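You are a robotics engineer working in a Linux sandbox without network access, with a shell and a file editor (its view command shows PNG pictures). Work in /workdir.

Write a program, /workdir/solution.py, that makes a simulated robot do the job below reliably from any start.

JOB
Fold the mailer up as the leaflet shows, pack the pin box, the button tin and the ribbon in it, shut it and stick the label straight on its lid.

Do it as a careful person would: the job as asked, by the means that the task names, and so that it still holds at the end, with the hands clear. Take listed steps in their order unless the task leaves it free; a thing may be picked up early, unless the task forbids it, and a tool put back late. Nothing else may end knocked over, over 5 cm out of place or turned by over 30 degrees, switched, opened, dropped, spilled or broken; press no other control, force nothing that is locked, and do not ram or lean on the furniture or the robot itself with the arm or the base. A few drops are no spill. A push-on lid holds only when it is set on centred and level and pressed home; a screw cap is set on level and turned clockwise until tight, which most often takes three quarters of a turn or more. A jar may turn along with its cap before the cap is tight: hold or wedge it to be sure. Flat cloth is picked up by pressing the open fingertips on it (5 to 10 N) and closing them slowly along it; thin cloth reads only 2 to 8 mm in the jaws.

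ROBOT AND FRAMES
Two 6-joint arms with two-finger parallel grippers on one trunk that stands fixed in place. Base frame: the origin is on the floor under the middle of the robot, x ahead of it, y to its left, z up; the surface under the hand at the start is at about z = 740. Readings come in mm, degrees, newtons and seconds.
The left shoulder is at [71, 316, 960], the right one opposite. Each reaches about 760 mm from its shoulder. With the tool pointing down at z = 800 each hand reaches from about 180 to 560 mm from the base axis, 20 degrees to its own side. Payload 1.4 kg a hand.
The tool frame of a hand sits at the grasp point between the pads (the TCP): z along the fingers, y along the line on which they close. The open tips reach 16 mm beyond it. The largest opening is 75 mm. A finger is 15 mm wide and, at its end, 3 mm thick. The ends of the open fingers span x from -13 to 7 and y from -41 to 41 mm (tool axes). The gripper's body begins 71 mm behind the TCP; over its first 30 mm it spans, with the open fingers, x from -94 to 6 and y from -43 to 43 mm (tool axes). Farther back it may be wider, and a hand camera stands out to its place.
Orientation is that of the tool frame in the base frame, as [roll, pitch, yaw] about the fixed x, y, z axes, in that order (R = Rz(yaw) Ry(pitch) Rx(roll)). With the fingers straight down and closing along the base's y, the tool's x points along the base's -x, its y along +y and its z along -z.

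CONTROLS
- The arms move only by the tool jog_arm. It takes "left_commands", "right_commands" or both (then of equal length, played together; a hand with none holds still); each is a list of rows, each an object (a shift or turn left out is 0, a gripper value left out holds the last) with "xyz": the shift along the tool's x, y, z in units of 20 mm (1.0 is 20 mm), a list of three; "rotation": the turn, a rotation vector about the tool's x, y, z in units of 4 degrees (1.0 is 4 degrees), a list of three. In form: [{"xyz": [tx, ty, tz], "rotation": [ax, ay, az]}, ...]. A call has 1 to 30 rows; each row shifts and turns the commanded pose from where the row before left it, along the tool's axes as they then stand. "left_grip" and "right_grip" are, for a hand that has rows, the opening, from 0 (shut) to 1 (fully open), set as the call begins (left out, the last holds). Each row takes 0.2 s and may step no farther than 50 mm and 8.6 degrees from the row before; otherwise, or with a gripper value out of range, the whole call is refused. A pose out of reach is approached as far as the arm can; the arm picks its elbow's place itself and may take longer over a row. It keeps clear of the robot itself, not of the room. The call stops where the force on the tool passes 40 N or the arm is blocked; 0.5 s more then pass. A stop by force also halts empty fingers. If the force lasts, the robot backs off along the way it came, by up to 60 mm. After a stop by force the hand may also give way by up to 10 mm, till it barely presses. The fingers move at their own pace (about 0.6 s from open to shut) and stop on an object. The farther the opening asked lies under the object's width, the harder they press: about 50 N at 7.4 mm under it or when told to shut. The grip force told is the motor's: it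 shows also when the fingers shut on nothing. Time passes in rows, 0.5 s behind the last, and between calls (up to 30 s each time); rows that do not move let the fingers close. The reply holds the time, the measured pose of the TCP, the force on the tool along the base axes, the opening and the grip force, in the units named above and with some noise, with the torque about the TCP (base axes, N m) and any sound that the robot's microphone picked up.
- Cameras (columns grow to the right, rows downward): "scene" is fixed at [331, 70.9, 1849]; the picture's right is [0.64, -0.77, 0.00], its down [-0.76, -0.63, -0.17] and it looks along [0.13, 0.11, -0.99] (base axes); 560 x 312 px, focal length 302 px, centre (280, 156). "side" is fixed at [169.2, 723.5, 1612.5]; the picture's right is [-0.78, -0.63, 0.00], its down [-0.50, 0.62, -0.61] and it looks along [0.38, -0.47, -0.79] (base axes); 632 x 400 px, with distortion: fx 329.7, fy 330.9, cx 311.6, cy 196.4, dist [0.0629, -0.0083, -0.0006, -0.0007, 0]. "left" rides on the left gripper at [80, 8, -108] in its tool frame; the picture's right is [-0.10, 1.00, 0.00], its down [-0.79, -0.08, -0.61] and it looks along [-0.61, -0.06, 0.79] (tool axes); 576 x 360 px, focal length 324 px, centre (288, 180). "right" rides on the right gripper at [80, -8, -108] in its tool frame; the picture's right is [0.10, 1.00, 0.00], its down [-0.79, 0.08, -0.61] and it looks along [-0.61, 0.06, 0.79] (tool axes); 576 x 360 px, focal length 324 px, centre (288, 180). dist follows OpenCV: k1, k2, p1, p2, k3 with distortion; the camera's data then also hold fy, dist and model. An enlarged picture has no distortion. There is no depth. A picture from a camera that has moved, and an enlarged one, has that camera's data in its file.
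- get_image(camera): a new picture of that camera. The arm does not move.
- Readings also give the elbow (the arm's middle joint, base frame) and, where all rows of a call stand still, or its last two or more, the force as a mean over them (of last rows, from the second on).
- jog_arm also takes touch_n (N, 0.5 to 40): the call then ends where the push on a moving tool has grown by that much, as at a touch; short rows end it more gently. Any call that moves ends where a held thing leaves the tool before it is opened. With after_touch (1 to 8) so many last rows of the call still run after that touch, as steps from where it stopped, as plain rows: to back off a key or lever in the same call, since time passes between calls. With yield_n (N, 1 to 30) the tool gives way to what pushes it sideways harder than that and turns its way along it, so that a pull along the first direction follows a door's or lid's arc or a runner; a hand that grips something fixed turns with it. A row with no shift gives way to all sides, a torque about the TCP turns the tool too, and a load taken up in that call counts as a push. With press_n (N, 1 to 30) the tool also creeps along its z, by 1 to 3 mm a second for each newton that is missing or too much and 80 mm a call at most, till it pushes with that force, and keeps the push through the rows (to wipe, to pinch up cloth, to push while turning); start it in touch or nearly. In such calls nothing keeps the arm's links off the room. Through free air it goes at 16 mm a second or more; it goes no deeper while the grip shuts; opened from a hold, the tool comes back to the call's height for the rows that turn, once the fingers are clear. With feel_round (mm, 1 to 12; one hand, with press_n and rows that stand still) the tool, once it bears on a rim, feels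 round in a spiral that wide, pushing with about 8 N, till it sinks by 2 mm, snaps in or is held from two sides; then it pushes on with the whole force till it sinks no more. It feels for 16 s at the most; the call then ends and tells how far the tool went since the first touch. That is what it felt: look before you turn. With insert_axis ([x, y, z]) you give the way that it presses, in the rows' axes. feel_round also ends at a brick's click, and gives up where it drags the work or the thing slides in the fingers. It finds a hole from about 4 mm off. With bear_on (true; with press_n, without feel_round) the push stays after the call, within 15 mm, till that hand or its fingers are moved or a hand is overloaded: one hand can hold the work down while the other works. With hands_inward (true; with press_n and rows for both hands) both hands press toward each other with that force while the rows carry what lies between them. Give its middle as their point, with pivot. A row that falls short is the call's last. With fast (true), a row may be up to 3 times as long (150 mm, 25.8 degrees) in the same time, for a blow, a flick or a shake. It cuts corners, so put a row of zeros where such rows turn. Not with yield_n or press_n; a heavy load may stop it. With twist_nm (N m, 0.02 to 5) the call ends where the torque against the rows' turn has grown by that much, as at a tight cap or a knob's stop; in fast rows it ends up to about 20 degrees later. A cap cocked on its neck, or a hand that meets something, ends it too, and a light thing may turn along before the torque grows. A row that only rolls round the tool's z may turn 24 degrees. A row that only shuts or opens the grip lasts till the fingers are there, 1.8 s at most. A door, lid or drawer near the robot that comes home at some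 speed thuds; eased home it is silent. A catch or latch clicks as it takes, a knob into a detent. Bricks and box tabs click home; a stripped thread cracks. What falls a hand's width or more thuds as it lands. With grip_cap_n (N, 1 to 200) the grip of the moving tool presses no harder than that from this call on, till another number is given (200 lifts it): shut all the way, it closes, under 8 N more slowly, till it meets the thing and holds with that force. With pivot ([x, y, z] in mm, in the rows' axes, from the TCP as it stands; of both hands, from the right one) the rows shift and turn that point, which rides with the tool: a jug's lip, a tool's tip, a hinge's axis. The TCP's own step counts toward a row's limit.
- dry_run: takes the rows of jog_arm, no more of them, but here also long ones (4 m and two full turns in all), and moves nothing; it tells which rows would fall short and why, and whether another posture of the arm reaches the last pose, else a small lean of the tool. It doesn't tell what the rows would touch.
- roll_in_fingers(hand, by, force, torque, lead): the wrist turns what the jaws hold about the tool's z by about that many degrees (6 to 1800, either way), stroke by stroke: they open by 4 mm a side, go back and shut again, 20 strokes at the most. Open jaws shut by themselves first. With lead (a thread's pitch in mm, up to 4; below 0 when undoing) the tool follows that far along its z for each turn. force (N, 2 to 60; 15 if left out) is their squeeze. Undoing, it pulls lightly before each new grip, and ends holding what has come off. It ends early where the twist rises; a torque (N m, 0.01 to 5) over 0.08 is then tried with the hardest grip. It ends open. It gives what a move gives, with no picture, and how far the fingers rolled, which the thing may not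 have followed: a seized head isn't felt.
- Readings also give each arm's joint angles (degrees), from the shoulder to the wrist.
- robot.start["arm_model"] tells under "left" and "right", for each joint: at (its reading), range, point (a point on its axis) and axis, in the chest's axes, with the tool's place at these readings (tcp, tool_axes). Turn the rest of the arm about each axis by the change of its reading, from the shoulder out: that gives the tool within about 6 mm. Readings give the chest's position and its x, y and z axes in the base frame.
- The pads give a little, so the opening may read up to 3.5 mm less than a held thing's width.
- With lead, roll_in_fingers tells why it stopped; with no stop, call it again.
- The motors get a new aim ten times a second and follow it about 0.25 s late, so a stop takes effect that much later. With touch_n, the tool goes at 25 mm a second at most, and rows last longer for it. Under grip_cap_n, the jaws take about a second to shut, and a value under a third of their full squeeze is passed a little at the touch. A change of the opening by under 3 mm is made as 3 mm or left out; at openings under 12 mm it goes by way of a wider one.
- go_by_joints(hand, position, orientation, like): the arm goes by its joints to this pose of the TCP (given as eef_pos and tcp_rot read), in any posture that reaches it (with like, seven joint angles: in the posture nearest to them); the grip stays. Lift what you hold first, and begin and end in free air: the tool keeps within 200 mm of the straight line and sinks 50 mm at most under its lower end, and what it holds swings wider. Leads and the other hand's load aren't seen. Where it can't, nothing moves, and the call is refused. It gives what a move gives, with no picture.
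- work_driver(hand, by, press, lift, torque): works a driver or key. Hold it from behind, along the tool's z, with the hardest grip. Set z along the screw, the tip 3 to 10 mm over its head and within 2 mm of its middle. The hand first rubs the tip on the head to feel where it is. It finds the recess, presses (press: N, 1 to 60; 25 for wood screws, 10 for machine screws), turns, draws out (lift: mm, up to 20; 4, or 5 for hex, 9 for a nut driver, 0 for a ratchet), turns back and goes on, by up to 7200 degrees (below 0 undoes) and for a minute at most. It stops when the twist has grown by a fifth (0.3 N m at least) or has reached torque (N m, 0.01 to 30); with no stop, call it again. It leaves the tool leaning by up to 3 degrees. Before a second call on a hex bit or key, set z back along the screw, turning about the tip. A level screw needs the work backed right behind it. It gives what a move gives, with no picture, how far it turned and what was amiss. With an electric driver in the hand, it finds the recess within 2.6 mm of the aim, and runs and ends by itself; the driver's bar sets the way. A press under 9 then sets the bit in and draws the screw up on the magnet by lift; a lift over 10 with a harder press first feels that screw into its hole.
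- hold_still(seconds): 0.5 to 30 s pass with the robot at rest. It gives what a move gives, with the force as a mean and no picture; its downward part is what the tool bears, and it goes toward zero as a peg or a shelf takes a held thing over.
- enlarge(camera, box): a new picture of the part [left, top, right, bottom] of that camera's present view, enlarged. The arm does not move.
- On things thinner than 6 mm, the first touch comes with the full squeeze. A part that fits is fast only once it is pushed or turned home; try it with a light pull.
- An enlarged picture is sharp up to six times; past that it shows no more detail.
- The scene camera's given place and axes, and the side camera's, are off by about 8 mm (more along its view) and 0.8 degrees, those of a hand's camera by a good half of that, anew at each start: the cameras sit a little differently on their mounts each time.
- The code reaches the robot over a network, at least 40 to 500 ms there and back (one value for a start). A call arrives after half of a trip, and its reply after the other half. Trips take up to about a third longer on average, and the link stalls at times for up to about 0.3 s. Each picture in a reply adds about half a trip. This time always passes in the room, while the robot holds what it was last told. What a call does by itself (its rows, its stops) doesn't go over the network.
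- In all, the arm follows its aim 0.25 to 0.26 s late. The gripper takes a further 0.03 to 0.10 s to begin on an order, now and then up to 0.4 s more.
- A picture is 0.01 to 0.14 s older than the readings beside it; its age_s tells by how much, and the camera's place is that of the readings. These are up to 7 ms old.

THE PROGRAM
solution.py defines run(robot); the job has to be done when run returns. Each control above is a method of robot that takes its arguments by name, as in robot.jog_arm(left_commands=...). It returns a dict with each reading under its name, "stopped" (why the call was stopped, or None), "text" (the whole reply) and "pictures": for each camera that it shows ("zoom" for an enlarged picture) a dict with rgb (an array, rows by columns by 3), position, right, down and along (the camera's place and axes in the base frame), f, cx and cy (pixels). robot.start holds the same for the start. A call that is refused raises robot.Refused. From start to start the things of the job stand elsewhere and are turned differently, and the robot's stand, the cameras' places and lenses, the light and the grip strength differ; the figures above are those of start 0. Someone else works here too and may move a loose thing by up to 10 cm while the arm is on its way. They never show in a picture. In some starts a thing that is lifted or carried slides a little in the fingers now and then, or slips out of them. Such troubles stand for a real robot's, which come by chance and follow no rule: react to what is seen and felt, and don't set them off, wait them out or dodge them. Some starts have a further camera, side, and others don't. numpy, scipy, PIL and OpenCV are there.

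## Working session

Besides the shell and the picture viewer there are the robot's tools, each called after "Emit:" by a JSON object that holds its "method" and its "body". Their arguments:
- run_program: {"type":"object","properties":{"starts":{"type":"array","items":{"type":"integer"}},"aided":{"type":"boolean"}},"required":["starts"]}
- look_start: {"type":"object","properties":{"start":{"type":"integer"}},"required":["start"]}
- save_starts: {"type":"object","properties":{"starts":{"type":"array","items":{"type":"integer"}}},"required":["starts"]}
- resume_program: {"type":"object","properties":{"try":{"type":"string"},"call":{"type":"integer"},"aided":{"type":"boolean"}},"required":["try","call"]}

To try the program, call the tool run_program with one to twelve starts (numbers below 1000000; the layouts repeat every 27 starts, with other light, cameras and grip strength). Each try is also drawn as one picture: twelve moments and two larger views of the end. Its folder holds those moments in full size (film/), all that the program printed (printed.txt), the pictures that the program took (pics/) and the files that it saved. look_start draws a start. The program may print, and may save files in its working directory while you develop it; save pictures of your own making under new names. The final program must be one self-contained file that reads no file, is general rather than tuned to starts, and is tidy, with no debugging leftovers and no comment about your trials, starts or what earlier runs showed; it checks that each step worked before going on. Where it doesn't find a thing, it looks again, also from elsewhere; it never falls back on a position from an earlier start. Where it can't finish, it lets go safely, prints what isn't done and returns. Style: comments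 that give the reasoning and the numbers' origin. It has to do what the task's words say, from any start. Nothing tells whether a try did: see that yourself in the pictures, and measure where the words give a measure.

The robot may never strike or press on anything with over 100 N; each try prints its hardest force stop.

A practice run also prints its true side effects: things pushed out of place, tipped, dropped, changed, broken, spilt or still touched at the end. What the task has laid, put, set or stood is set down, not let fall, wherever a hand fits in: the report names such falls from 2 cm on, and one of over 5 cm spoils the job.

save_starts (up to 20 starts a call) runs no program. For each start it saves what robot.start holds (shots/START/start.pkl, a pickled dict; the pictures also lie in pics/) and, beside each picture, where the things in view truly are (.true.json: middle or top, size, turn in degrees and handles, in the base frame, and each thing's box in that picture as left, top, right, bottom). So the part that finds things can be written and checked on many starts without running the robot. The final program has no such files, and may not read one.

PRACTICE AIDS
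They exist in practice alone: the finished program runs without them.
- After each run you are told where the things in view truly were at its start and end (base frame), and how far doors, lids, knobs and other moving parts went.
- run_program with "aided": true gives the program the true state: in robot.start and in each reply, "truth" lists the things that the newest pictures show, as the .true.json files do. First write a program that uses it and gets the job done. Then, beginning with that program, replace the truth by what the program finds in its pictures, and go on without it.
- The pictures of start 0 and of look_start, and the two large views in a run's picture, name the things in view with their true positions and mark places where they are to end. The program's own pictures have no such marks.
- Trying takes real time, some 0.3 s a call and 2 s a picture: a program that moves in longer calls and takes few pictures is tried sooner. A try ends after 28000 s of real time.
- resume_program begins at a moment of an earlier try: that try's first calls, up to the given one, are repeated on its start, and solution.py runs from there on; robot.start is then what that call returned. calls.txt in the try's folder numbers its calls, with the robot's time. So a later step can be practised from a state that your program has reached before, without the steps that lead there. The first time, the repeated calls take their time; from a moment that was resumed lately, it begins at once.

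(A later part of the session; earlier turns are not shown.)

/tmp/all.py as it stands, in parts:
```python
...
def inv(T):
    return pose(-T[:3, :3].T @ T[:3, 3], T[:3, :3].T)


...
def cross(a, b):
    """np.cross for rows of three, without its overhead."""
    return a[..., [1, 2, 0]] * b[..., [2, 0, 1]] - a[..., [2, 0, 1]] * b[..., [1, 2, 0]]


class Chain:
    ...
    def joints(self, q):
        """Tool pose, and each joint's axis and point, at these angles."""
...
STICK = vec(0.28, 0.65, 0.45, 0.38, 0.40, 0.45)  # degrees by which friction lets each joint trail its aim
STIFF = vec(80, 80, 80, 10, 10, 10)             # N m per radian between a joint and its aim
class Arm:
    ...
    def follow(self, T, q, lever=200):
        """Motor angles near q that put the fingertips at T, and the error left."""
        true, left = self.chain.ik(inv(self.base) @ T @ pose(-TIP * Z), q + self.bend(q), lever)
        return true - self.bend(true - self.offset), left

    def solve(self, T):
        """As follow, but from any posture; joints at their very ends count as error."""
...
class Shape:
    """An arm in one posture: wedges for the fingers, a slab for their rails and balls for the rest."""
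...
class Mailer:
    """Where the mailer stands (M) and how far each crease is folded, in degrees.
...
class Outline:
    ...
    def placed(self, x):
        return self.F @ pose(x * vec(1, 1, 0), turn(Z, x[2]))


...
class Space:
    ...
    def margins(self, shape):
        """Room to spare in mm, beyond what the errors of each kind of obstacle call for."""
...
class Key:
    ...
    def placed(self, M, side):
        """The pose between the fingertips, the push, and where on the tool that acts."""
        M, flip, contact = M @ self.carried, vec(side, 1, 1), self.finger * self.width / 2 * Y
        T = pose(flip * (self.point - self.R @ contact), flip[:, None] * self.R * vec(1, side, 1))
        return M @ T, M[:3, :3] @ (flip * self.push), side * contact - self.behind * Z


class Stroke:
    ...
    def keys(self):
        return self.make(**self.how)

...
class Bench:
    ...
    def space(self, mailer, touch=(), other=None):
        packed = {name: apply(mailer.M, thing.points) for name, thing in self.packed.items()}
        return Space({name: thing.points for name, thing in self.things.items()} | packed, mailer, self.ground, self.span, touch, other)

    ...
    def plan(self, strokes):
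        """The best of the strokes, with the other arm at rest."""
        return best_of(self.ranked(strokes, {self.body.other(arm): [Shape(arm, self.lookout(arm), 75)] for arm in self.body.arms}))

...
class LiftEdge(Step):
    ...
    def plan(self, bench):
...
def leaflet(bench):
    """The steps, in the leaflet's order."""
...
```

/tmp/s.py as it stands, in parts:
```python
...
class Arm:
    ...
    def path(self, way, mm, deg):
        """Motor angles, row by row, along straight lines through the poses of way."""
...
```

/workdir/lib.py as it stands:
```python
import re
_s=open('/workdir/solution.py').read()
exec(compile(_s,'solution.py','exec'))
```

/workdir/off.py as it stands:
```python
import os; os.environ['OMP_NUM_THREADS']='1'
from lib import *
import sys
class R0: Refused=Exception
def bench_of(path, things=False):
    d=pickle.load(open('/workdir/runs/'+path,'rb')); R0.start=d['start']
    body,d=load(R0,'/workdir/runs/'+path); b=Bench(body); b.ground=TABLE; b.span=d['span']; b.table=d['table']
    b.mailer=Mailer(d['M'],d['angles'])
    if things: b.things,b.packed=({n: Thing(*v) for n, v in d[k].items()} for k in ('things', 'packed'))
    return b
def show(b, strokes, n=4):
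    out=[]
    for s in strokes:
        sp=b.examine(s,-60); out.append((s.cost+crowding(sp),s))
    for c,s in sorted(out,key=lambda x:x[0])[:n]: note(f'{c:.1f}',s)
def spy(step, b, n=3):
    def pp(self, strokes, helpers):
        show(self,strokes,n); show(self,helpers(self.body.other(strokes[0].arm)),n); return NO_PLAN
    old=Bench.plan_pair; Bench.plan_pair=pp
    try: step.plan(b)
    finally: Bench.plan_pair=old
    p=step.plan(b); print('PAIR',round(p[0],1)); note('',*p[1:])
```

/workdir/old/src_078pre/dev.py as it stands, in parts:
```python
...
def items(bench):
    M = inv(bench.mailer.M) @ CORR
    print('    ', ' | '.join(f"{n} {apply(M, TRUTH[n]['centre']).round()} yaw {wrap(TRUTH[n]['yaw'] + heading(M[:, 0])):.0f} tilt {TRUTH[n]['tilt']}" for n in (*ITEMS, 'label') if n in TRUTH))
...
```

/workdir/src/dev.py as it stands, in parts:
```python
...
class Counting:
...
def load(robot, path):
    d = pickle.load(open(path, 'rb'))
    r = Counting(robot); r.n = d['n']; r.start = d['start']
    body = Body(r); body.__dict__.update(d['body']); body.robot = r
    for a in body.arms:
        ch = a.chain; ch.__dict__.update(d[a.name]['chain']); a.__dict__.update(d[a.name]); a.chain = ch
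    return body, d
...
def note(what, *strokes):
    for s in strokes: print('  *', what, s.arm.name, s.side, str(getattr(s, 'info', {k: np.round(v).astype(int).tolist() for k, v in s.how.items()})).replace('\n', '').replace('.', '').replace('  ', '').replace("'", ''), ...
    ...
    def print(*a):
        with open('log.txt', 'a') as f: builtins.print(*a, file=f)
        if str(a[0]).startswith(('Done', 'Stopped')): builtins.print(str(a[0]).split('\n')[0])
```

View /workdir/runs/088_start297/film.png

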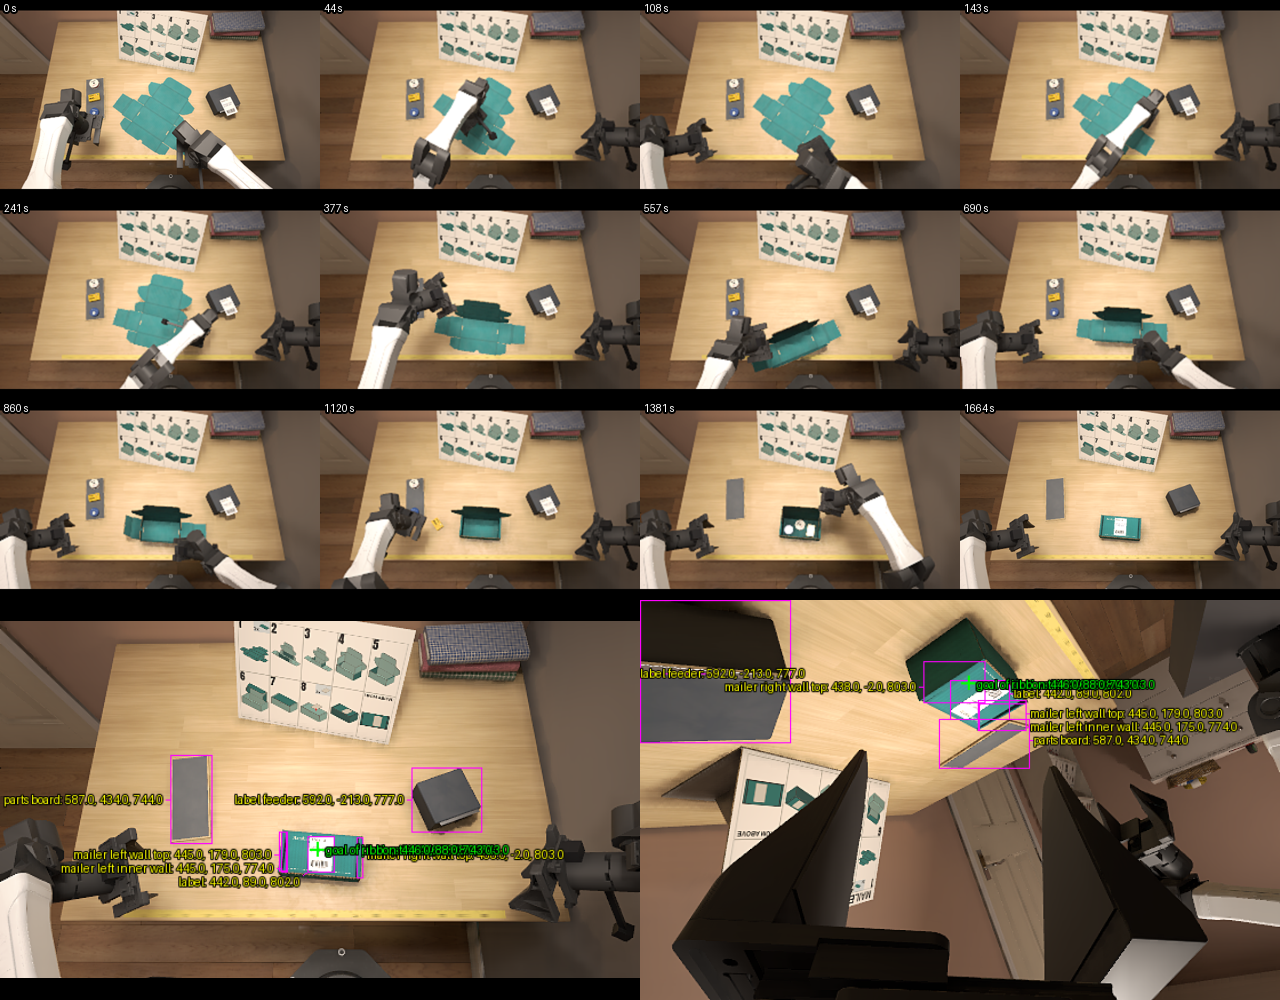

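```bash
cd /workdir && W=170 ./lf 088_start307 "lift the right back" | head -70; echo; W=170 ./lf 088_start304 "lift the right back" | head -50
```

```text
== lift the right back ear #0 call 76
 * 1 right -1 {deg: 60, tilt: 8} 
 [91] tipped tip [82 71 8] w 41 f [-0 0 -20]: lbe=59 | M 5 -0 -0 
 <97> 0.57 at [342 -56] -107 | lbe=31
== fold up the back wall #0 call 97
 * 27 left -1 (16, 1, ([[12, 73], [55, 42]])) reach:5 table:5
 [108] held tip [101 38 45 ] w 2 f [-3 4 -8]: B=62 lbe=53 | M -11 -31 -13 
 <115> 0.41 at [318 -40] -119 | B=32 lbe=31
 <119> 0.51 at [319 -40] -119 | B=32 lbe=31
== fold up the back wall #1 call 119
 * 22 left -1 (24, 1, ([[32, 83], [43, 29]])) table:3 card:4
 [130] held tip [106 38 38] w 2 f [-1 2 -6]: B=78 lbe=36 | M -8 -18 -6 
 <137> 0.46 at [307 -26] -123 | B=41 lbe=33
== fold up the back wall #2 call 137
 here 33 free 5 best 4 after 1
 * move [425 -120] -90 x0 left 1 {u: -124, toward: 180, tilt: 0} 
 <153> 0.40 at [353 -68] -114 | B=39 lbe=32
 <157> 0.45 at [353 -68] -114 | B=39 lbe=32
 * move [425 -120] -90 x1 left 1 {u: -124, toward: 180, tilt: 0} 
 <176> 0.36 at [396 -106] -102 | B=37 lbe=31
 * move [425 -120] -90 x1 left 1 {u: -124, toward: 180, tilt: 0} 
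 <194> 0.36 at [411 -117] -96 | B=36 lbe=31
 * 8 right 1 (56, -1, ([[49, 151], [24, -52]])) reach:3 aim:5
 (205) stopped in row 2 (right hand): the force on the tool passed its limit at 40 N (the readings are from after the stop)
 TROUBLE an arm was stopped on its way
 <214> 0.37 at [411 -115] -96 | B=35 lbe=31
== fold up the back wall #3 call 214
 * 6 right 1 (48, -1, ([[48, 160], [23, -60]])) reach:3 table:6 things:4 aim:10
 (225) stopped in row 2 (right hand): the force on the tool passed its limit at 40 N (the readings are from after the stop)
 TROUBLE an arm was stopped on its way
 <234> 0.39 at [411 -115] -96 | B=35 lbe=30
== fold up the back wall #4 call 234
 * 6 right 1 (48, -1, ([[48, 160], [22, -62]])) reach:10 table:6 things:5
 (245) stopped in row 3 (right hand): the force on the tool passed its limit at 40 N (the readings are from after the stop)
 TROUBLE an arm was stopped on its way
 <254> 0.39 at [411 -115] -96 | B=34 lfe=3 lbe=30
== fold up the back wall #5 call 254
 * 5 right 1 (48, -1, ([[48, 160], [22, -62]])) table:6 things:5
 (256) stopped in row 9 (right hand): the force on the tool passed its limit at 40 N (the readings are from after the stop)
 TROUBLE an arm was stopped on its way
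 <265> 0.43 at [411 -115] -96 | B=35 lfe=4 lbe=31
== fold up the back wall #6 call 265
 * 6 right 1 (48, -1, ([[48, 160], [22, -62]])) table:6 things:5
 (276) stopped in row 2 (right hand): the force on the tool passed its limit at 40 N (the readings are from after the stop)
 TROUBLE an arm was stopped on its way
 <285> 0.39 at [411 -115] -96 | B=35 lfe=4 lbe=31
Stopped: could not fold up the back wall (an arm was stopped on its way).

== lift the right back ear #0 call 76
 * 3 left -1 {deg: 60, tilt: 16} 
 [94] tipped tip [78 68 7] w 38 f [-1 -0 -18]: lbe=28 | M 9 -2 0 
 <100> 0.47 at [428 232] -160 | lbe=25(28)
== fold up the back wall #0 call 100
 here inf free 26 best 24 after 5
 * move [395 80] -75 x0 left 1 {u: 124, toward: 0, tilt: 0} 
 <116> 0.43 at [426 185] -140 | lbe=25(28)
 * move [395 80] -75 x0 left 1 {u: 124, toward: 180, tilt: 0} 
 <134> 0.42 at [420 147] -117 | lbe=25(28)
 * move [395 80] -75 x0 left 1 {u: 124, toward: 180, tilt: 0} 
 <152> 0.44 at [418 111] -97 | lbe=27
 * move [395 80] -75 x1 left 1 {u: -124, toward: 180, tilt: 0} 
 <170> 0.44 at [399 83] -83 | lbe=28
 * 26 left -1 (16, 1, ([[0, 71], [52, 39]])) reach:10 table:4
 [184] held tip [104 40 40] w 2 f [-2 3 -6 ]: B=69 lbe=36 | M 11 4 3 tilt 1 
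 <191> 0.41 at [404 72] -81 | B=35 lbe=23
== fold up the back wall #1 call 191
 * 23 left -1 (24, 1, ([[35, 80], [35, 28]])) table:8 card:4
 [205] held tip [110 41 37] w 2 f [-2 2 -5]: B=76 lbe=30 | M -3 -6 -1 
 <212> 0.40 at [398 74] -82 | B=39 lbe=29
== fold up the back wall #2 call 212
 * 21 left -1 (24, 1, ([[39, 82], [29, 29]])) table:4 card:4
 [226] held tip [108 41 37] w 2 f [-1 1 -5 ]: B=80 lbe=30 | M -1 -3 -0 
 <233> 0.41 at [394 76] -83 | B=41 lbe=30
== fold up the back wall #3 call 233
 * 4 left -1 (56, -1, ([[53, 160], [6, -50]])) reach:8 card:8
 [247] held tip [97 18 31] w 2 f [-0 1 -13]: B=148 lbe=-44 LO=2 | M 1 -30 -10 tilt 1 
 <254> -0.08 at [418 70] -71 | tip=1(11) B=85 LID=3(-1) rbe=-3 lbe=1(-8) LO=0(4)
 <257> 0.05 at [420 71] -71 | tip=4(11) F=9 B=90 LID=-3 rfe=4(0) lfe=-22 lbe=-6 RO=32 LO=3 LI=-4(3) rw=8
 <260> 0.07 at [420 71] -71 | tip=3(11) F=7 B=89 LID=-3 T=3(0) rfe=57(0) lfe=-22 rbe=-21 lbe=-6 RO=31 LO=1(4) rw=9
 <263> 0.05 at [420 71] -71 | tip=3(11) F=9 B=88 rfe=3(0) lfe=-21 lbe=-6(-8) RO=31 LO=1(4) rw=10
Stopped: the mailer cannot be made out.
```

```bash
cd /workdir && cat src/arm.py
```

```text
# ---------------------------------------------------------------------------------------------- the arms

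TIP = 16.0                                      # the fingertips lie this far beyond the TCP
FLEX = vec(0, 0.05, 0.05, 0.75, 0.55, 0)        # degrees that each joint sags, unseen by its motor, per N m of weight
GIVE = vec(0.06, 0.06, 0.06, 0.42, 0.42, 0.42)  # the same per N m of push, from pressing a fingertip on the table
STICK = vec(0.28, 0.65, 0.45, 0.38, 0.40, 0.45)  # degrees by which friction lets each joint trail its aim
STIFF = vec(80, 80, 80, 10, 10, 10)             # N m per radian between a joint and its aim


class Arm:
    """One arm. Poses are those of the point between the fingertips, where it truly is (see calibrate)."""

    def __init__(self, name, start):
        self.name = name
        self.side = 1 if name == 'right' else -1
        self.chain = Chain(start['arm_model'][name], np.array(start['chest position']))
        self.offset = np.zeros(6)               # error of each motor's zero, degrees
        self.base = np.eye(4)                   # error of the place where it is bolted on
        self.read(start)
        self.mount = inv(self.reading) @ Picture(start['pictures'][name]).T
        self.grip = 1.0
        self.load = 0                           # how far beyond the fingertips the middle of a carried thing lies
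        self.contact = np.zeros(3)              # where the hand pushes, from between the fingertips in tool axes
        self.resync()

    def read(self, reply):
        n = self.name
        self.reading = pose(reply[n + '_eef_pos'], Rot.from_euler('xyz', reply[n + '_tcp_rot'], degrees=True).as_matrix())
        self.q = self.chain.ik(self.reading, np.array(reply[n + '_joint angles'])[Chain.REAL])[0]
        self.force = np.array(reply.get(n + '_mean force', reply[n + '_force']))
        self.width = reply[n + '_width']

    def resync(self):
        """The robot takes its present pose as its aim at the start and after a stop."""
        self.sent, self.aim_q, self.lead = self.reading.copy(), self.q.copy(), np.zeros(6)
        self.wanted = self.q.copy()
        self.push = np.zeros(3)                 # force that the fingertips are to put on what they touch, N

    def corrected(self, errors):
        """Offset, mount and base with these errors, six for each."""
        shoulder = pose(self.chain.point[0])
        return errors[:6], self.mount @ nudge(errors[6:12]), shoulder @ nudge(errors[12:]) @ inv(shoulder)

    def bend(self, q):
        return self.offset + FLEX * self.chain.weight(q)

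    def tool(self, q):
        return self.base @ self.chain.fk(q + self.bend(q))

    def tips(self, q):
        return self.tool(q) @ pose(TIP * Z)

    @property
    def torque(self):
        """What the joints put on the things touched, from how far they trail their aims (N m)."""
        return STIFF * np.radians(self.wanted - self.q)

    @property
    def felt(self):
        """The force that the fingertip puts on what it touches. The joints with the least friction count most."""
        T, ax, pt = self.chain.joints(self.q)
        doubt = STIFF * np.radians(STICK)
        return np.linalg.lstsq(cross(ax, apply(T, TIP * Z + self.contact) - pt) / 1000 / doubt[:, None], self.torque / doubt, rcond=None)[0]

    @property
    def now(self):
        return self.tips(self.q - GIVE * self.torque)

    @property
    def aim(self):
        return self.tips(self.aim_q)

    def follow(self, T, q, lever=200):
        """Motor angles near q that put the fingertips at T, and the error left."""
        true, left = self.chain.ik(inv(self.base) @ T @ pose(-TIP * Z), q + self.bend(q), lever)
        return true - self.bend(true - self.offset), left

    def solve(self, T):
        """As follow, but from any posture; joints at their very ends count as error."""
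        best = None
        for seed in [self.aim_q] + [vec(self.aim_q[0], 30, 85, 35, 90, roll) for roll in (0, 85, -85)]:
            q, left = self.follow(T, seed)
            left += max(0, 1.5 - self.room(q))
            if best is None or left < best[1]:
                best = q, left
            if left < 0.5:
                break
        return best

    def watching(self, target, place):
        """Motor angles that bring the camera near place and show it the target clear of the fingers, 15 degrees off its axis."""
        def misses(q):
            camera = self.tool(q) @ self.mount
            return np.r_[camera[:3, 3] - place, 2000 * (unit(apply(inv(camera), target)) - vec(0, -sin(15), cos(15))), 0.05 * q]
        return least_squares(misses, vec(-30, 0, 95, 70, 55, -70), bounds=(self.chain.lo + 6, self.chain.hi - 6), max_nfev=25).x

    def room(self, q):
        return np.min(np.r_[q - self.chain.lo, self.chain.hi - q])

    def row(self, q, fast=False):
        """The jog row toward q. Each joint is aimed ahead by its friction, in the way that it last moved."""
        if len(q) > 6:
            q, self.push = q[:6], q[6:]
        self.lead = np.clip(self.lead + 6 * (q - self.aim_q), -STICK, STICK)
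        self.aim_q = q
        return self.send(fast)

    def strained(self, q, push, contact):
        """The angles to aim the soft joints at, so that they stand at q and push with that force."""
        T, ax, pt = self.chain.joints(q)
        return q + cross(ax, apply(T, TIP * Z + contact) - pt) @ push / 1000 * (np.degrees(1 / STIFF) + GIVE)

    def force_for(self, shift):
        """By how much the push has to grow to shift a free fingertip that far."""
        T, ax, pt = self.chain.joints(self.q)
        J = cross(ax, apply(T, TIP * Z + self.contact) - pt)
        return np.linalg.solve(J.T / STIFF @ J / 1000, shift)

    def send(self, fast=False):
        self.wanted = self.strained(self.aim_q, self.push, self.contact)
        T = self.chain.fk(np.clip(self.wanted + self.lead, self.chain.lo + 0.3, self.chain.hi - 0.3))
        d, a = gap(self.sent, T)
        T = between(self.sent, T, min(1, (3 if fast else 1) / max(d / 49.5, a / 8.5, 0.1)))
        D, self.sent = inv(self.sent) @ T, T
        return {'xyz': (D[:3, 3] / 20).tolist(), 'rotation': (np.degrees(rotvec(D[:3, :3])) / 4).tolist()}


class Body:
    """Both arms and the cameras."""

    def __init__(self, robot):
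        self.robot = robot
        self.left, self.right = Arm('left', robot.start), Arm('right', robot.start)
        self.arms = (self.left, self.right)
        self.overhead = Picture(robot.start['pictures']['scene']).T
        self.heard = ''

    def other(self, arm):
        return self.left if arm is self.right else self.right

    def take(self, reply):
        for arm in self.arms:
            arm.read(reply)
        self.heard += ''.join(line for line in reply['text'].splitlines() if line.startswith('heard'))
        return reply

    def play(self, paths, **options):
        """Run the paths {arm: motor angles} together.

        Card that springs out of the jaws stops a call, and so may the jolt when it gives under a push; then go on."""
        n, first, jolts = max(map(len, paths.values())), 0, 0
        while first < n:
            args, last = dict(options), min(n, first + 30)
            for arm, path in paths.items():
                args[arm.name + '_commands'] = [arm.row(path[min(i, len(path) - 1)], options.get('fast')) for i in range(first, last)]
                args[arm.name + '_grip'] = arm.grip
            reply = self.take(self.robot.jog_arm(**args))
            stop = re.search(r'row (\d+) \((\w+) hand\): the (held thing|force)', reply['text'])
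            jolts += bool(stop) and stop[3] == 'force'
            if stop and (stop[3] != 'force' or jolts < 3 and np.linalg.norm(getattr(self, stop[2]).push) > 10):
                self.anchor(*self.arms)
                paths = {arm: paths.get(arm, [arm.aim_q]) for arm in self.arms}
                last, n = first + int(stop[1]) - 1, n + 2
            elif reply['stopped'] or 'out of reach' in reply['text']:
                self.anchor(*self.arms)
                for arm in self.arms:
                    arm.resync()
                raise Trouble('an arm was stopped on its way')
            first = last

    def anchor(self, *arms):
        """After a stop the robot aims at wherever it was just then. Rows are relative, so give it a known aim."""
        for arm in arms:
            arm.sent = arm.reading
            self.take(self.robot.go_by_joints(hand=arm.name, position=arm.sent[:3, 3].tolist(), like=np.insert(arm.q, 2, 0).tolist(),
                                              orientation=Rot.from_matrix(arm.sent[:3, :3]).as_euler('xyz', degrees=True).tolist()))

    def wait(self, seconds=0.5):
        self.take(self.robot.hold_still(seconds=seconds))

    def settle(self, *arms, within=0.8):
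        """In free air: work off what friction has left between the fingertips and their aim."""
        for _ in range(5):
            off = [arm for arm in arms if gap(arm.now, arm.aim)[0] > within]
            if not off:
                return
            for arm in off:
                miss = arm.aim_q - arm.q
                back = (miss * arm.lead < 0) & (np.abs(miss) > 0.07)
                arm.lead = np.clip(np.where(back, 0.8 * STICK * np.sign(miss), arm.lead + miss), -2.5, 2.5)
            self.take(self.robot.jog_arm(**{arm.name + '_commands': [arm.send(), {}] for arm in off}))

    def eye(self, camera):
        arm = getattr(self, camera, None)
        return arm.tool(arm.q) @ arm.mount if arm else self.overhead

    def look(self, camera, box=None):
        """A new picture, with the calibrated place of its camera."""
        arm = getattr(self, camera, None)
        if box is None:
            pic = Picture(self.robot.get_image(camera=camera)['pictures'][camera])
        else:
            pic = Picture(self.robot.enlarge(camera=camera, box=[int(round(b)) for b in box])['pictures']['zoom'])
        if arm:
            pic.q = arm.q.copy()
        pic.T = self.eye(camera)
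        pic.doubts = vec(2, 2, 2, 0.5, 0.5, 0.5) if arm else np.full(6, 1e-3)     # mm and degrees that the camera may be off
        return pic

    def close_up(self, camera, pts, margin=30):
        """An enlarged picture of these points and that many mm around them."""
        pic = Picture(self.robot.start['pictures'][camera])
        pic.T = self.eye(camera)
        px, pad = pic.pixels(pts), margin * pic.f / np.linalg.norm(pts.mean(0) - pic.T[:3, 3])
        half = pic.size * np.clip(((np.ptp(px, axis=0) / 2 + pad) / pic.size).max(), 1 / 12, 1 / 2)
        middle = np.clip((px.min(0) + px.max(0)) / 2, half, pic.size - half)
        return self.look(camera, np.r_[middle - half, middle + half])
```

```bash
cd /workdir && cat pv; ls runs/088_start307/pics | tail -30 | tr '\n' ' '; ls runs/088_start307/film runs/088_start304/film; ls runs/088_start304/pics | tail -22 | tr '\n' ' '; sed -n 195,210p runs/088_start307/calls.txt | cut -c1-200
```

```text
#!/usr/bin/env python3
# pv cols scale RUN/call ...   (pictures of those calls -> m1.png; for resumed runs counts from the end)
import sys,glob,os,subprocess
fs=[]
for a in sys.argv[3:]:
    r,n=a.split('/'); calls=[int(l.split()[0]) for l in open(f'runs/{r}/calls.txt') if l.split()[-1] in ('enlarge','get_image')]
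    pics=sorted(glob.glob(f'runs/{r}/pics/*.png'),key=lambda f:int(os.path.basename(f).split('_')[0]))
    fs.append(pics[calls.index(int(n))-len(calls)])
if os.path.exists('m1.png'): os.remove('m1.png')
subprocess.run(['python3','mont.py','m1.png',*sys.argv[1:3],*fs])
271_zoom.json 271_zoom.png 272_zoom.json 272_zoom.png 276_zoom.json 276_zoom.png 277_zoom.json 277_zoom.png 292_zoom.json 292_zoom.png 293_zoom.json 293_zoom.png 294_zoom.json 294_zoom.png 303_zoom.json 303_zoom.png 304_zoom.json 304_zoom.png 306_zoom.json 306_zoom.png 309_zoom.json 309_zoom.png 310_zoom.json 310_zoom.png 325_zoom.json 325_zoom.png 326_zoom.json 326_zoom.png 327_zoom.json 327_zoom.png runs/088_start304/film:
00_0s.png
01_15s.png
02_44s.png
03_78s.png
04_105s.png
05_122s.png
06_132s.png
07_184s.png
08_234s.png
09_292s.png
10_397s.png
11_465s.png

runs/088_start307/film:
00_0s.png
01_30s.png
02_56s.png
03_99s.png
04_123s.png
05_150s.png
06_164s.png
07_232s.png
08_301s.png
09_421s.png
10_494s.png
11_557s.png
289_zoom.json 289_zoom.png 290_zoom.json 290_zoom.png 291_zoom.json 291_zoom.png 292_zoom.json 292_zoom.png 293_zoom.json 293_zoom.png 294_zoom.json 294_zoom.png 295_zoom.json 295_zoom.png 296_zoom.json 296_zoom.png 297_zoom.json 297_zoom.png 299_zoom.json 299_zoom.png 300_zoom.json 300_zoom.png 195 394.9 s jog_arm
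196 398.0 s jog_arm
197 398.4 s enlarge
198 398.9 s enlarge
199 400.7 s jog_arm
200 402.0 s jog_arm
201 403.2 s jog_arm
202 404.5 s jog_arm
203 405.8 s jog_arm
204 407.0 s jog_arm
205 408.2 s jog_arm
206 409.3 s go_by_joints
207 410.4 s go_by_joints
208 412.2 s jog_arm
209 414.7 s jog_arm
210 417.9 s jog_arm
```

View /workdir/runs/088_start304/film.png

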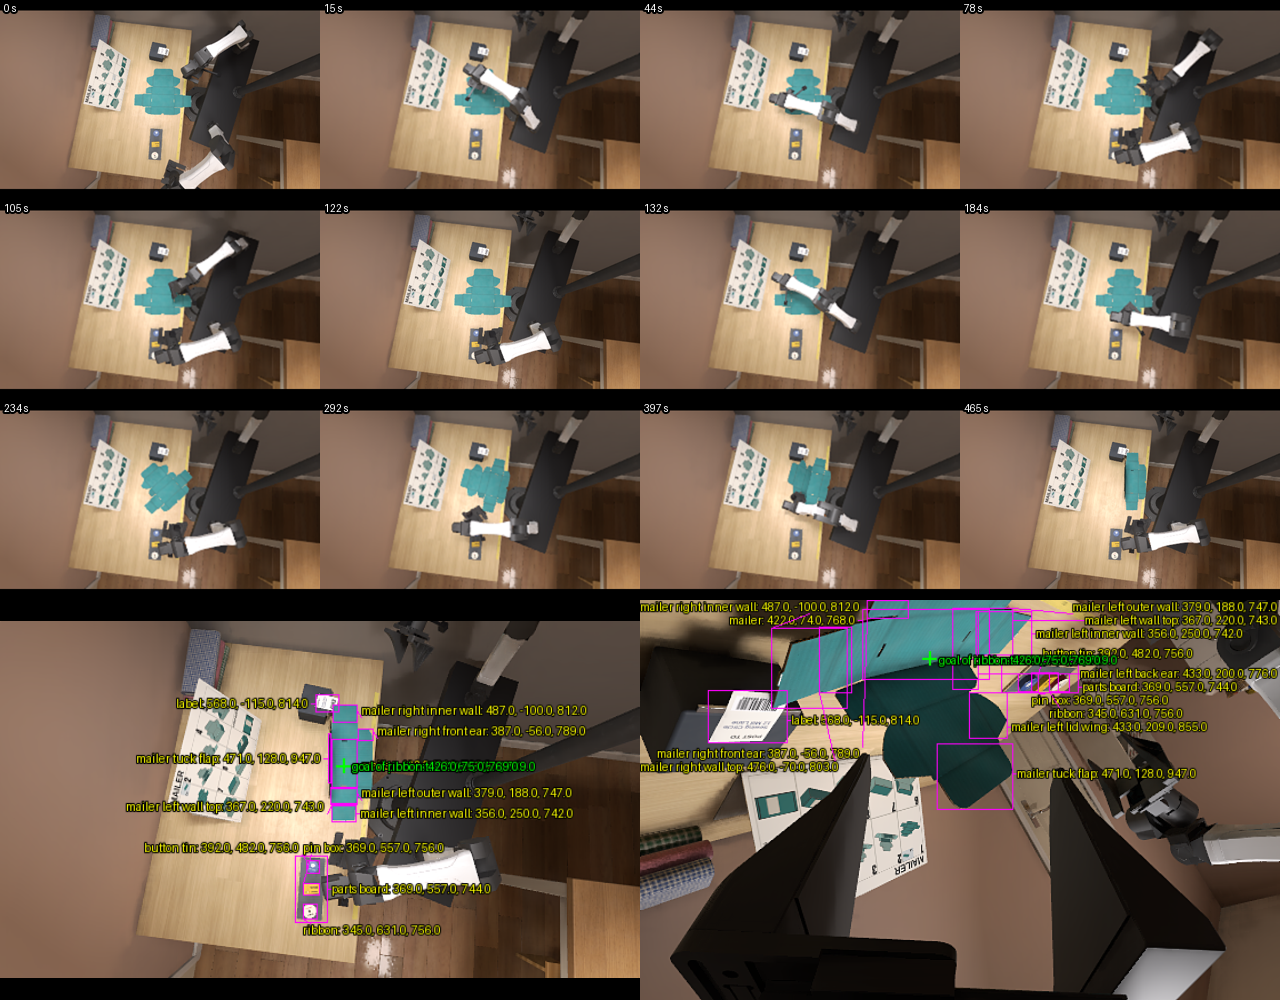

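View /workdir/runs/088_start307/film.png

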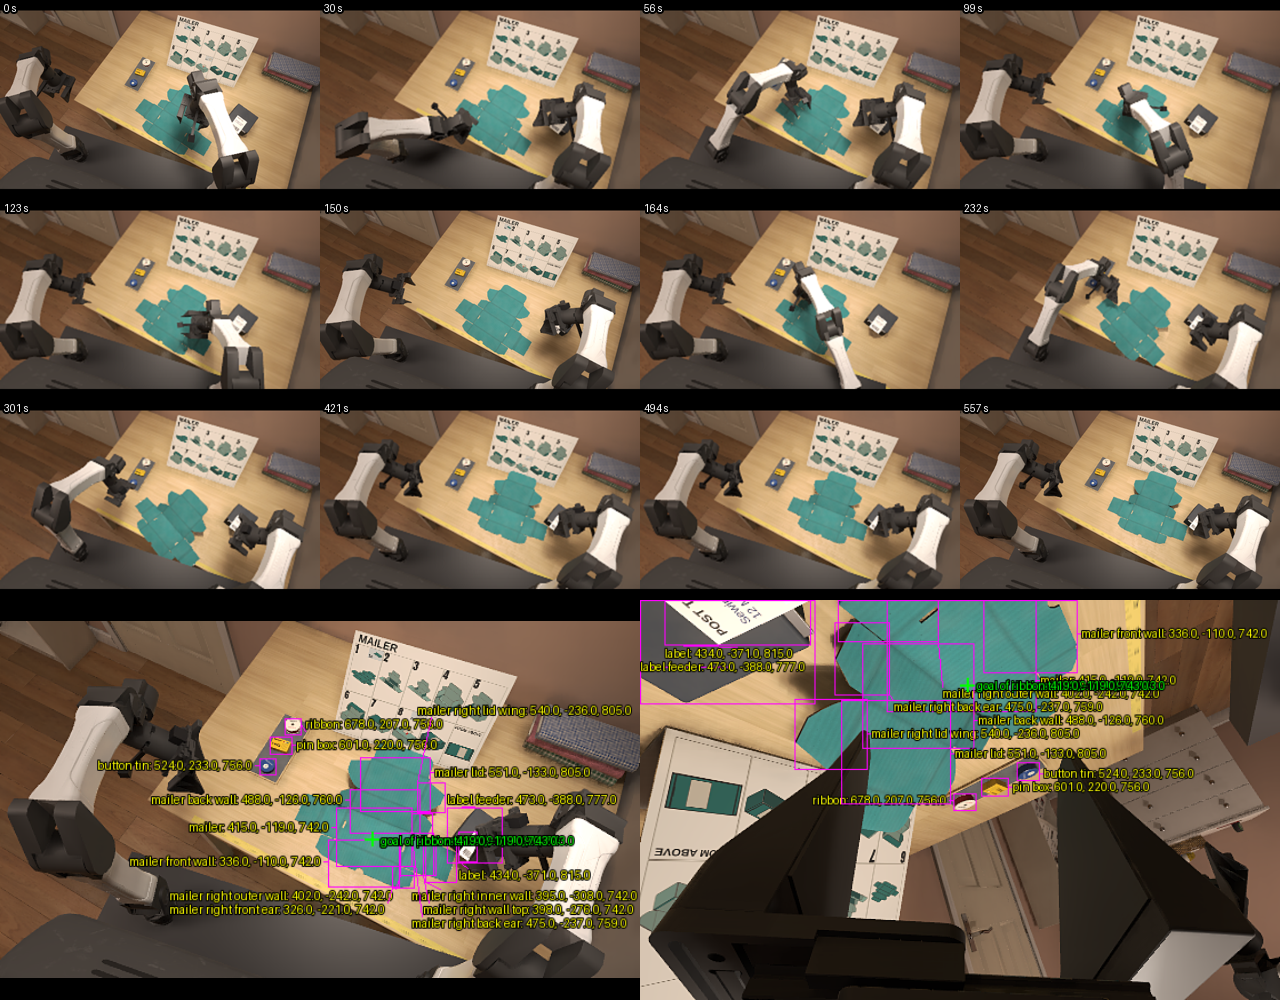

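```bash
cd /workdir && cat >> off.py <<'E'
def at_survey(run, n, things=True):
    import glob
    ks=[(pickle.load(open(f,'rb'))['n'],f) for f in glob.glob(f'/workdir/runs/{run}/k*.pkl')]
    b=bench_of(run+'/'+os.path.basename(max(k for k in ks if k[0]<=n+1)[1]),things)
    d=pickle.load(open(f'/workdir/runs/{run}/v{n:04d}.pkl','rb')); b.mailer=Mailer(*d['found']); b.true=Mailer(*d['true']); return b
def J6(arm,q):
    T,ax,pt=arm.chain.joints(q); return np.c_[cross(ax,T[:3,3]-pt)/1000,ax]
E
cat > t.py <<'E'
from off import *
for run,n,k in (('088_start307',194,0),('088_start307',214,0),('088_start307',254,0),('088_start304',233,0)):
    b=at_survey(run,n); st=leaflet(b)[k]; sc,s=st.plan(b); note(f'{sc:.1f}',s); a=s.arm; q=None
    print(a.chain.lo,a.chain.hi)
    for key in s.keys[:5]:
        T=key.placed(b.mailer.M,s.side)[0]; q,_=a.solve(T) if q is None else a.follow(T,q)
        Ji=np.linalg.inv(J6(a,q))
        print(q,T[:3,3],'fricN',np.linalg.norm(np.abs(Ji[:3])@(STIFF*np.radians(STICK))).round(),{k:round(v) for k,v in b.space(b.mailer,s.touch).margins(Shape(a,q,key.width)).items()})
E
python3 t.py; sed -n 214,228p runs/088_start307/calls.txt | tr '\n' ';'; sed -n 254,258p runs/088_start307/calls.txt| tr '\n' ';'; ./pv 2 1 088_start307/197 088_start307/198 088_start307/217 088_start307/218
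```

```text
  * 8.9 right 1 (56, -1, array([[ 49, 151], [ 24, -52]])) reach:3 aim:5
[-148.  -88.    2.  -88.    2. -118.] [173. 118. 175.  88. 178. 118.]
[-13.1  66.9  62.   80.2  64.8 109.4] [ 475.9 -278.   759.4] fricN 11.0 {'trunk': 50, 'table': 14, 'walls': 40, 'things': 121, 'card': 49, 'touched': 88}
[ -7.8  65.2  65.2  76.1  62.3 114.7] [ 480.7 -236.3  759.1] fricN 11.0 {'trunk': 50, 'table': 14, 'walls': 86, 'things': 114, 'card': 17, 'touched': 66}
[ -7.5  59.7  72.6  74.   62.1 115. ] [ 465.5 -232.   774.1] fricN 9.0 {'trunk': 50, 'table': 42, 'walls': 90, 'things': 127, 'card': 25, 'touched': 70}
[-9.2 69.1 59.7 82.7 59.8 89.9] [ 465.9 -233.8  772.7] fricN 12.0 {'trunk': 50, 'table': 26, 'walls': 72, 'things': 108, 'card': 20, 'touched': 68}
[-9.3 66.3 64.4 77.  59.6 81.3] [ 463.3 -233.6  774. ] fricN 11.0 {'trunk': 50, 'table': 23, 'walls': 73, 'things': 113, 'card': 20, 'touched': 69}
  * 6.7 right 1 (48, -1, array([[ 48, 160], [ 23, -60]])) reach:3 table:6 things:4 aim:10
[-148.  -88.    2.  -88.    2. -118.] [173. 118. 175.  88. 178. 118.]
[-14.9  67.6  64.7  77.2  58.2 106.5] [ 479.1 -275.1  758.1] fricN 11.0 {'trunk': 50, 'table': 8, 'walls': 27, 'things': 126, 'card': 49, 'touched': 91}
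[ -9.6  65.   69.5  71.7  55.6 112.3] [ 482.6 -233.2  758.9] fricN 10.0 {'trunk': 50, 'table': 8, 'walls': 73, 'things': 117, 'card': 24, 'touched': 65}
[ -9.4  59.7  76.6  69.7  55.6 112.5] [ 467.4 -229.4  773.3] fricN 9.0 {'trunk': 50, 'table': 37, 'walls': 76, 'things': 127, 'card': 28, 'touched': 69}
[-10.8  73.   57.6  84.9  53.1  85.3] [ 467.9 -231.   772. ] fricN 12.0 {'trunk': 50, 'table': 9, 'walls': 58, 'things': 104, 'card': 25, 'touched': 66}
[-10.8  72.1  59.   82.1  53.   75.8] [ 465.3 -230.7  773.5] fricN 12.0 {'trunk': 50, 'table': 6, 'walls': 59, 'things': 104, 'card': 24, 'touched': 67}
  * 5.9 right 1 (48, -1, array([[ 48, 160], [ 22, -62]])) table:6 things:5
[-148.  -88.    2.  -88.    2. -118.] [173. 118. 175.  88. 178. 118.]
[-15.   69.   62.6  79.   58.  105.2] [ 479.7 -275.1  757.6] fricN 11.0 {'trunk': 50, 'table': 6, 'walls': 25, 'things': 123, 'card': 49, 'touched': 91}
[ -9.7  66.1  67.8  73.3  55.4 110.9] [ 482.8 -233.2  759.1] fricN 10.0 {'trunk': 50, 'table': 7, 'walls': 71, 'things': 114, 'card': 24, 'touched': 65}
[ -9.6  60.8  75.1  71.2  55.4 111. ] [ 467.6 -229.7  773. ] fricN 9.0 {'trunk': 50, 'table': 35, 'walls': 75, 'things': 127, 'card': 28, 'touched': 69}
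[-10.8  67.2  67.   77.   53.2  91.7] [ 466.5 -230.8  772.9] fricN 10.0 {'trunk': 50, 'table': 16, 'walls': 61, 'things': 118, 'card': 28, 'touched': 68}
[-11.   66.5  68.6  74.1  52.6  81.9] [ 463.8 -230.7  774.2] fricN 10.0 {'trunk': 50, 'table': 11, 'walls': 60, 'things': 118, 'card': 30, 'touched': 68}
  * 4.9 left -1 (56, -1, array([[ 53, 160], [6, -50]])) reach:8 card:8
[-148.  -88.    2.  -88.    2. -118.] [173. 118. 175.  88. 178. 118.]
[-9.3 62.2 71.5 82.6 57.8 95.3] [432.8 224.3 789.1] fricN 10.0 {'trunk': 52, 'table': 29, 'walls': 441, 'things': 72, 'card': 38, 'touched': 90}
[ -4.5  66.4  66.2  80.8  55.1 100.2] [450.6 189.6 773.6] fricN 10.0 {'trunk': 52, 'table': 13, 'walls': 479, 'things': 82, 'card': 8, 'touched': 65}
[-5.  66.6 66.3 80.8 55.3 99.7] [449.8 193.1 771.5] fricN 10.0 {'trunk': 52, 'table': 25, 'walls': 475, 'things': 81, 'card': 12, 'touched': 65}
[ -4.3  51.8  89.5  58.2  56.2 109. ] [442.9 191.9 775.4] fricN 8.0 {'trunk': 52, 'table': 37, 'walls': 485, 'things': 75, 'card': 27, 'touched': 64}
[ -4.2  44.7 101.8  44.   56.6 109.3] [437.5 191.3 777. ] fricN 7.0 {'trunk': 52, 'table': 39, 'walls': 488, 'things': 66, 'card': 36, 'touched': 65}
214 422.4 s enlarge;215 432.1 s jog_arm;216 434.9 s jog_arm;217 435.3 s enlarge;218 435.8 s enlarge;219 437.6 s jog_arm;220 438.9 s jog_arm;221 440.2 s jog_arm;222 441.4 s jog_arm;223 442.7 s jog_arm;224 444.0 s jog_arm;225 445.1 s jog_arm;226 446.2 s go_by_joints;227 447.2 s go_by_joints;228 448.9 s jog_arm;254 495.1 s enlarge;255 505.2 s jog_arm;256 507.8 s jog_arm;257 508.9 s go_by_joints;258 510.0 s go_by_joints;
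```

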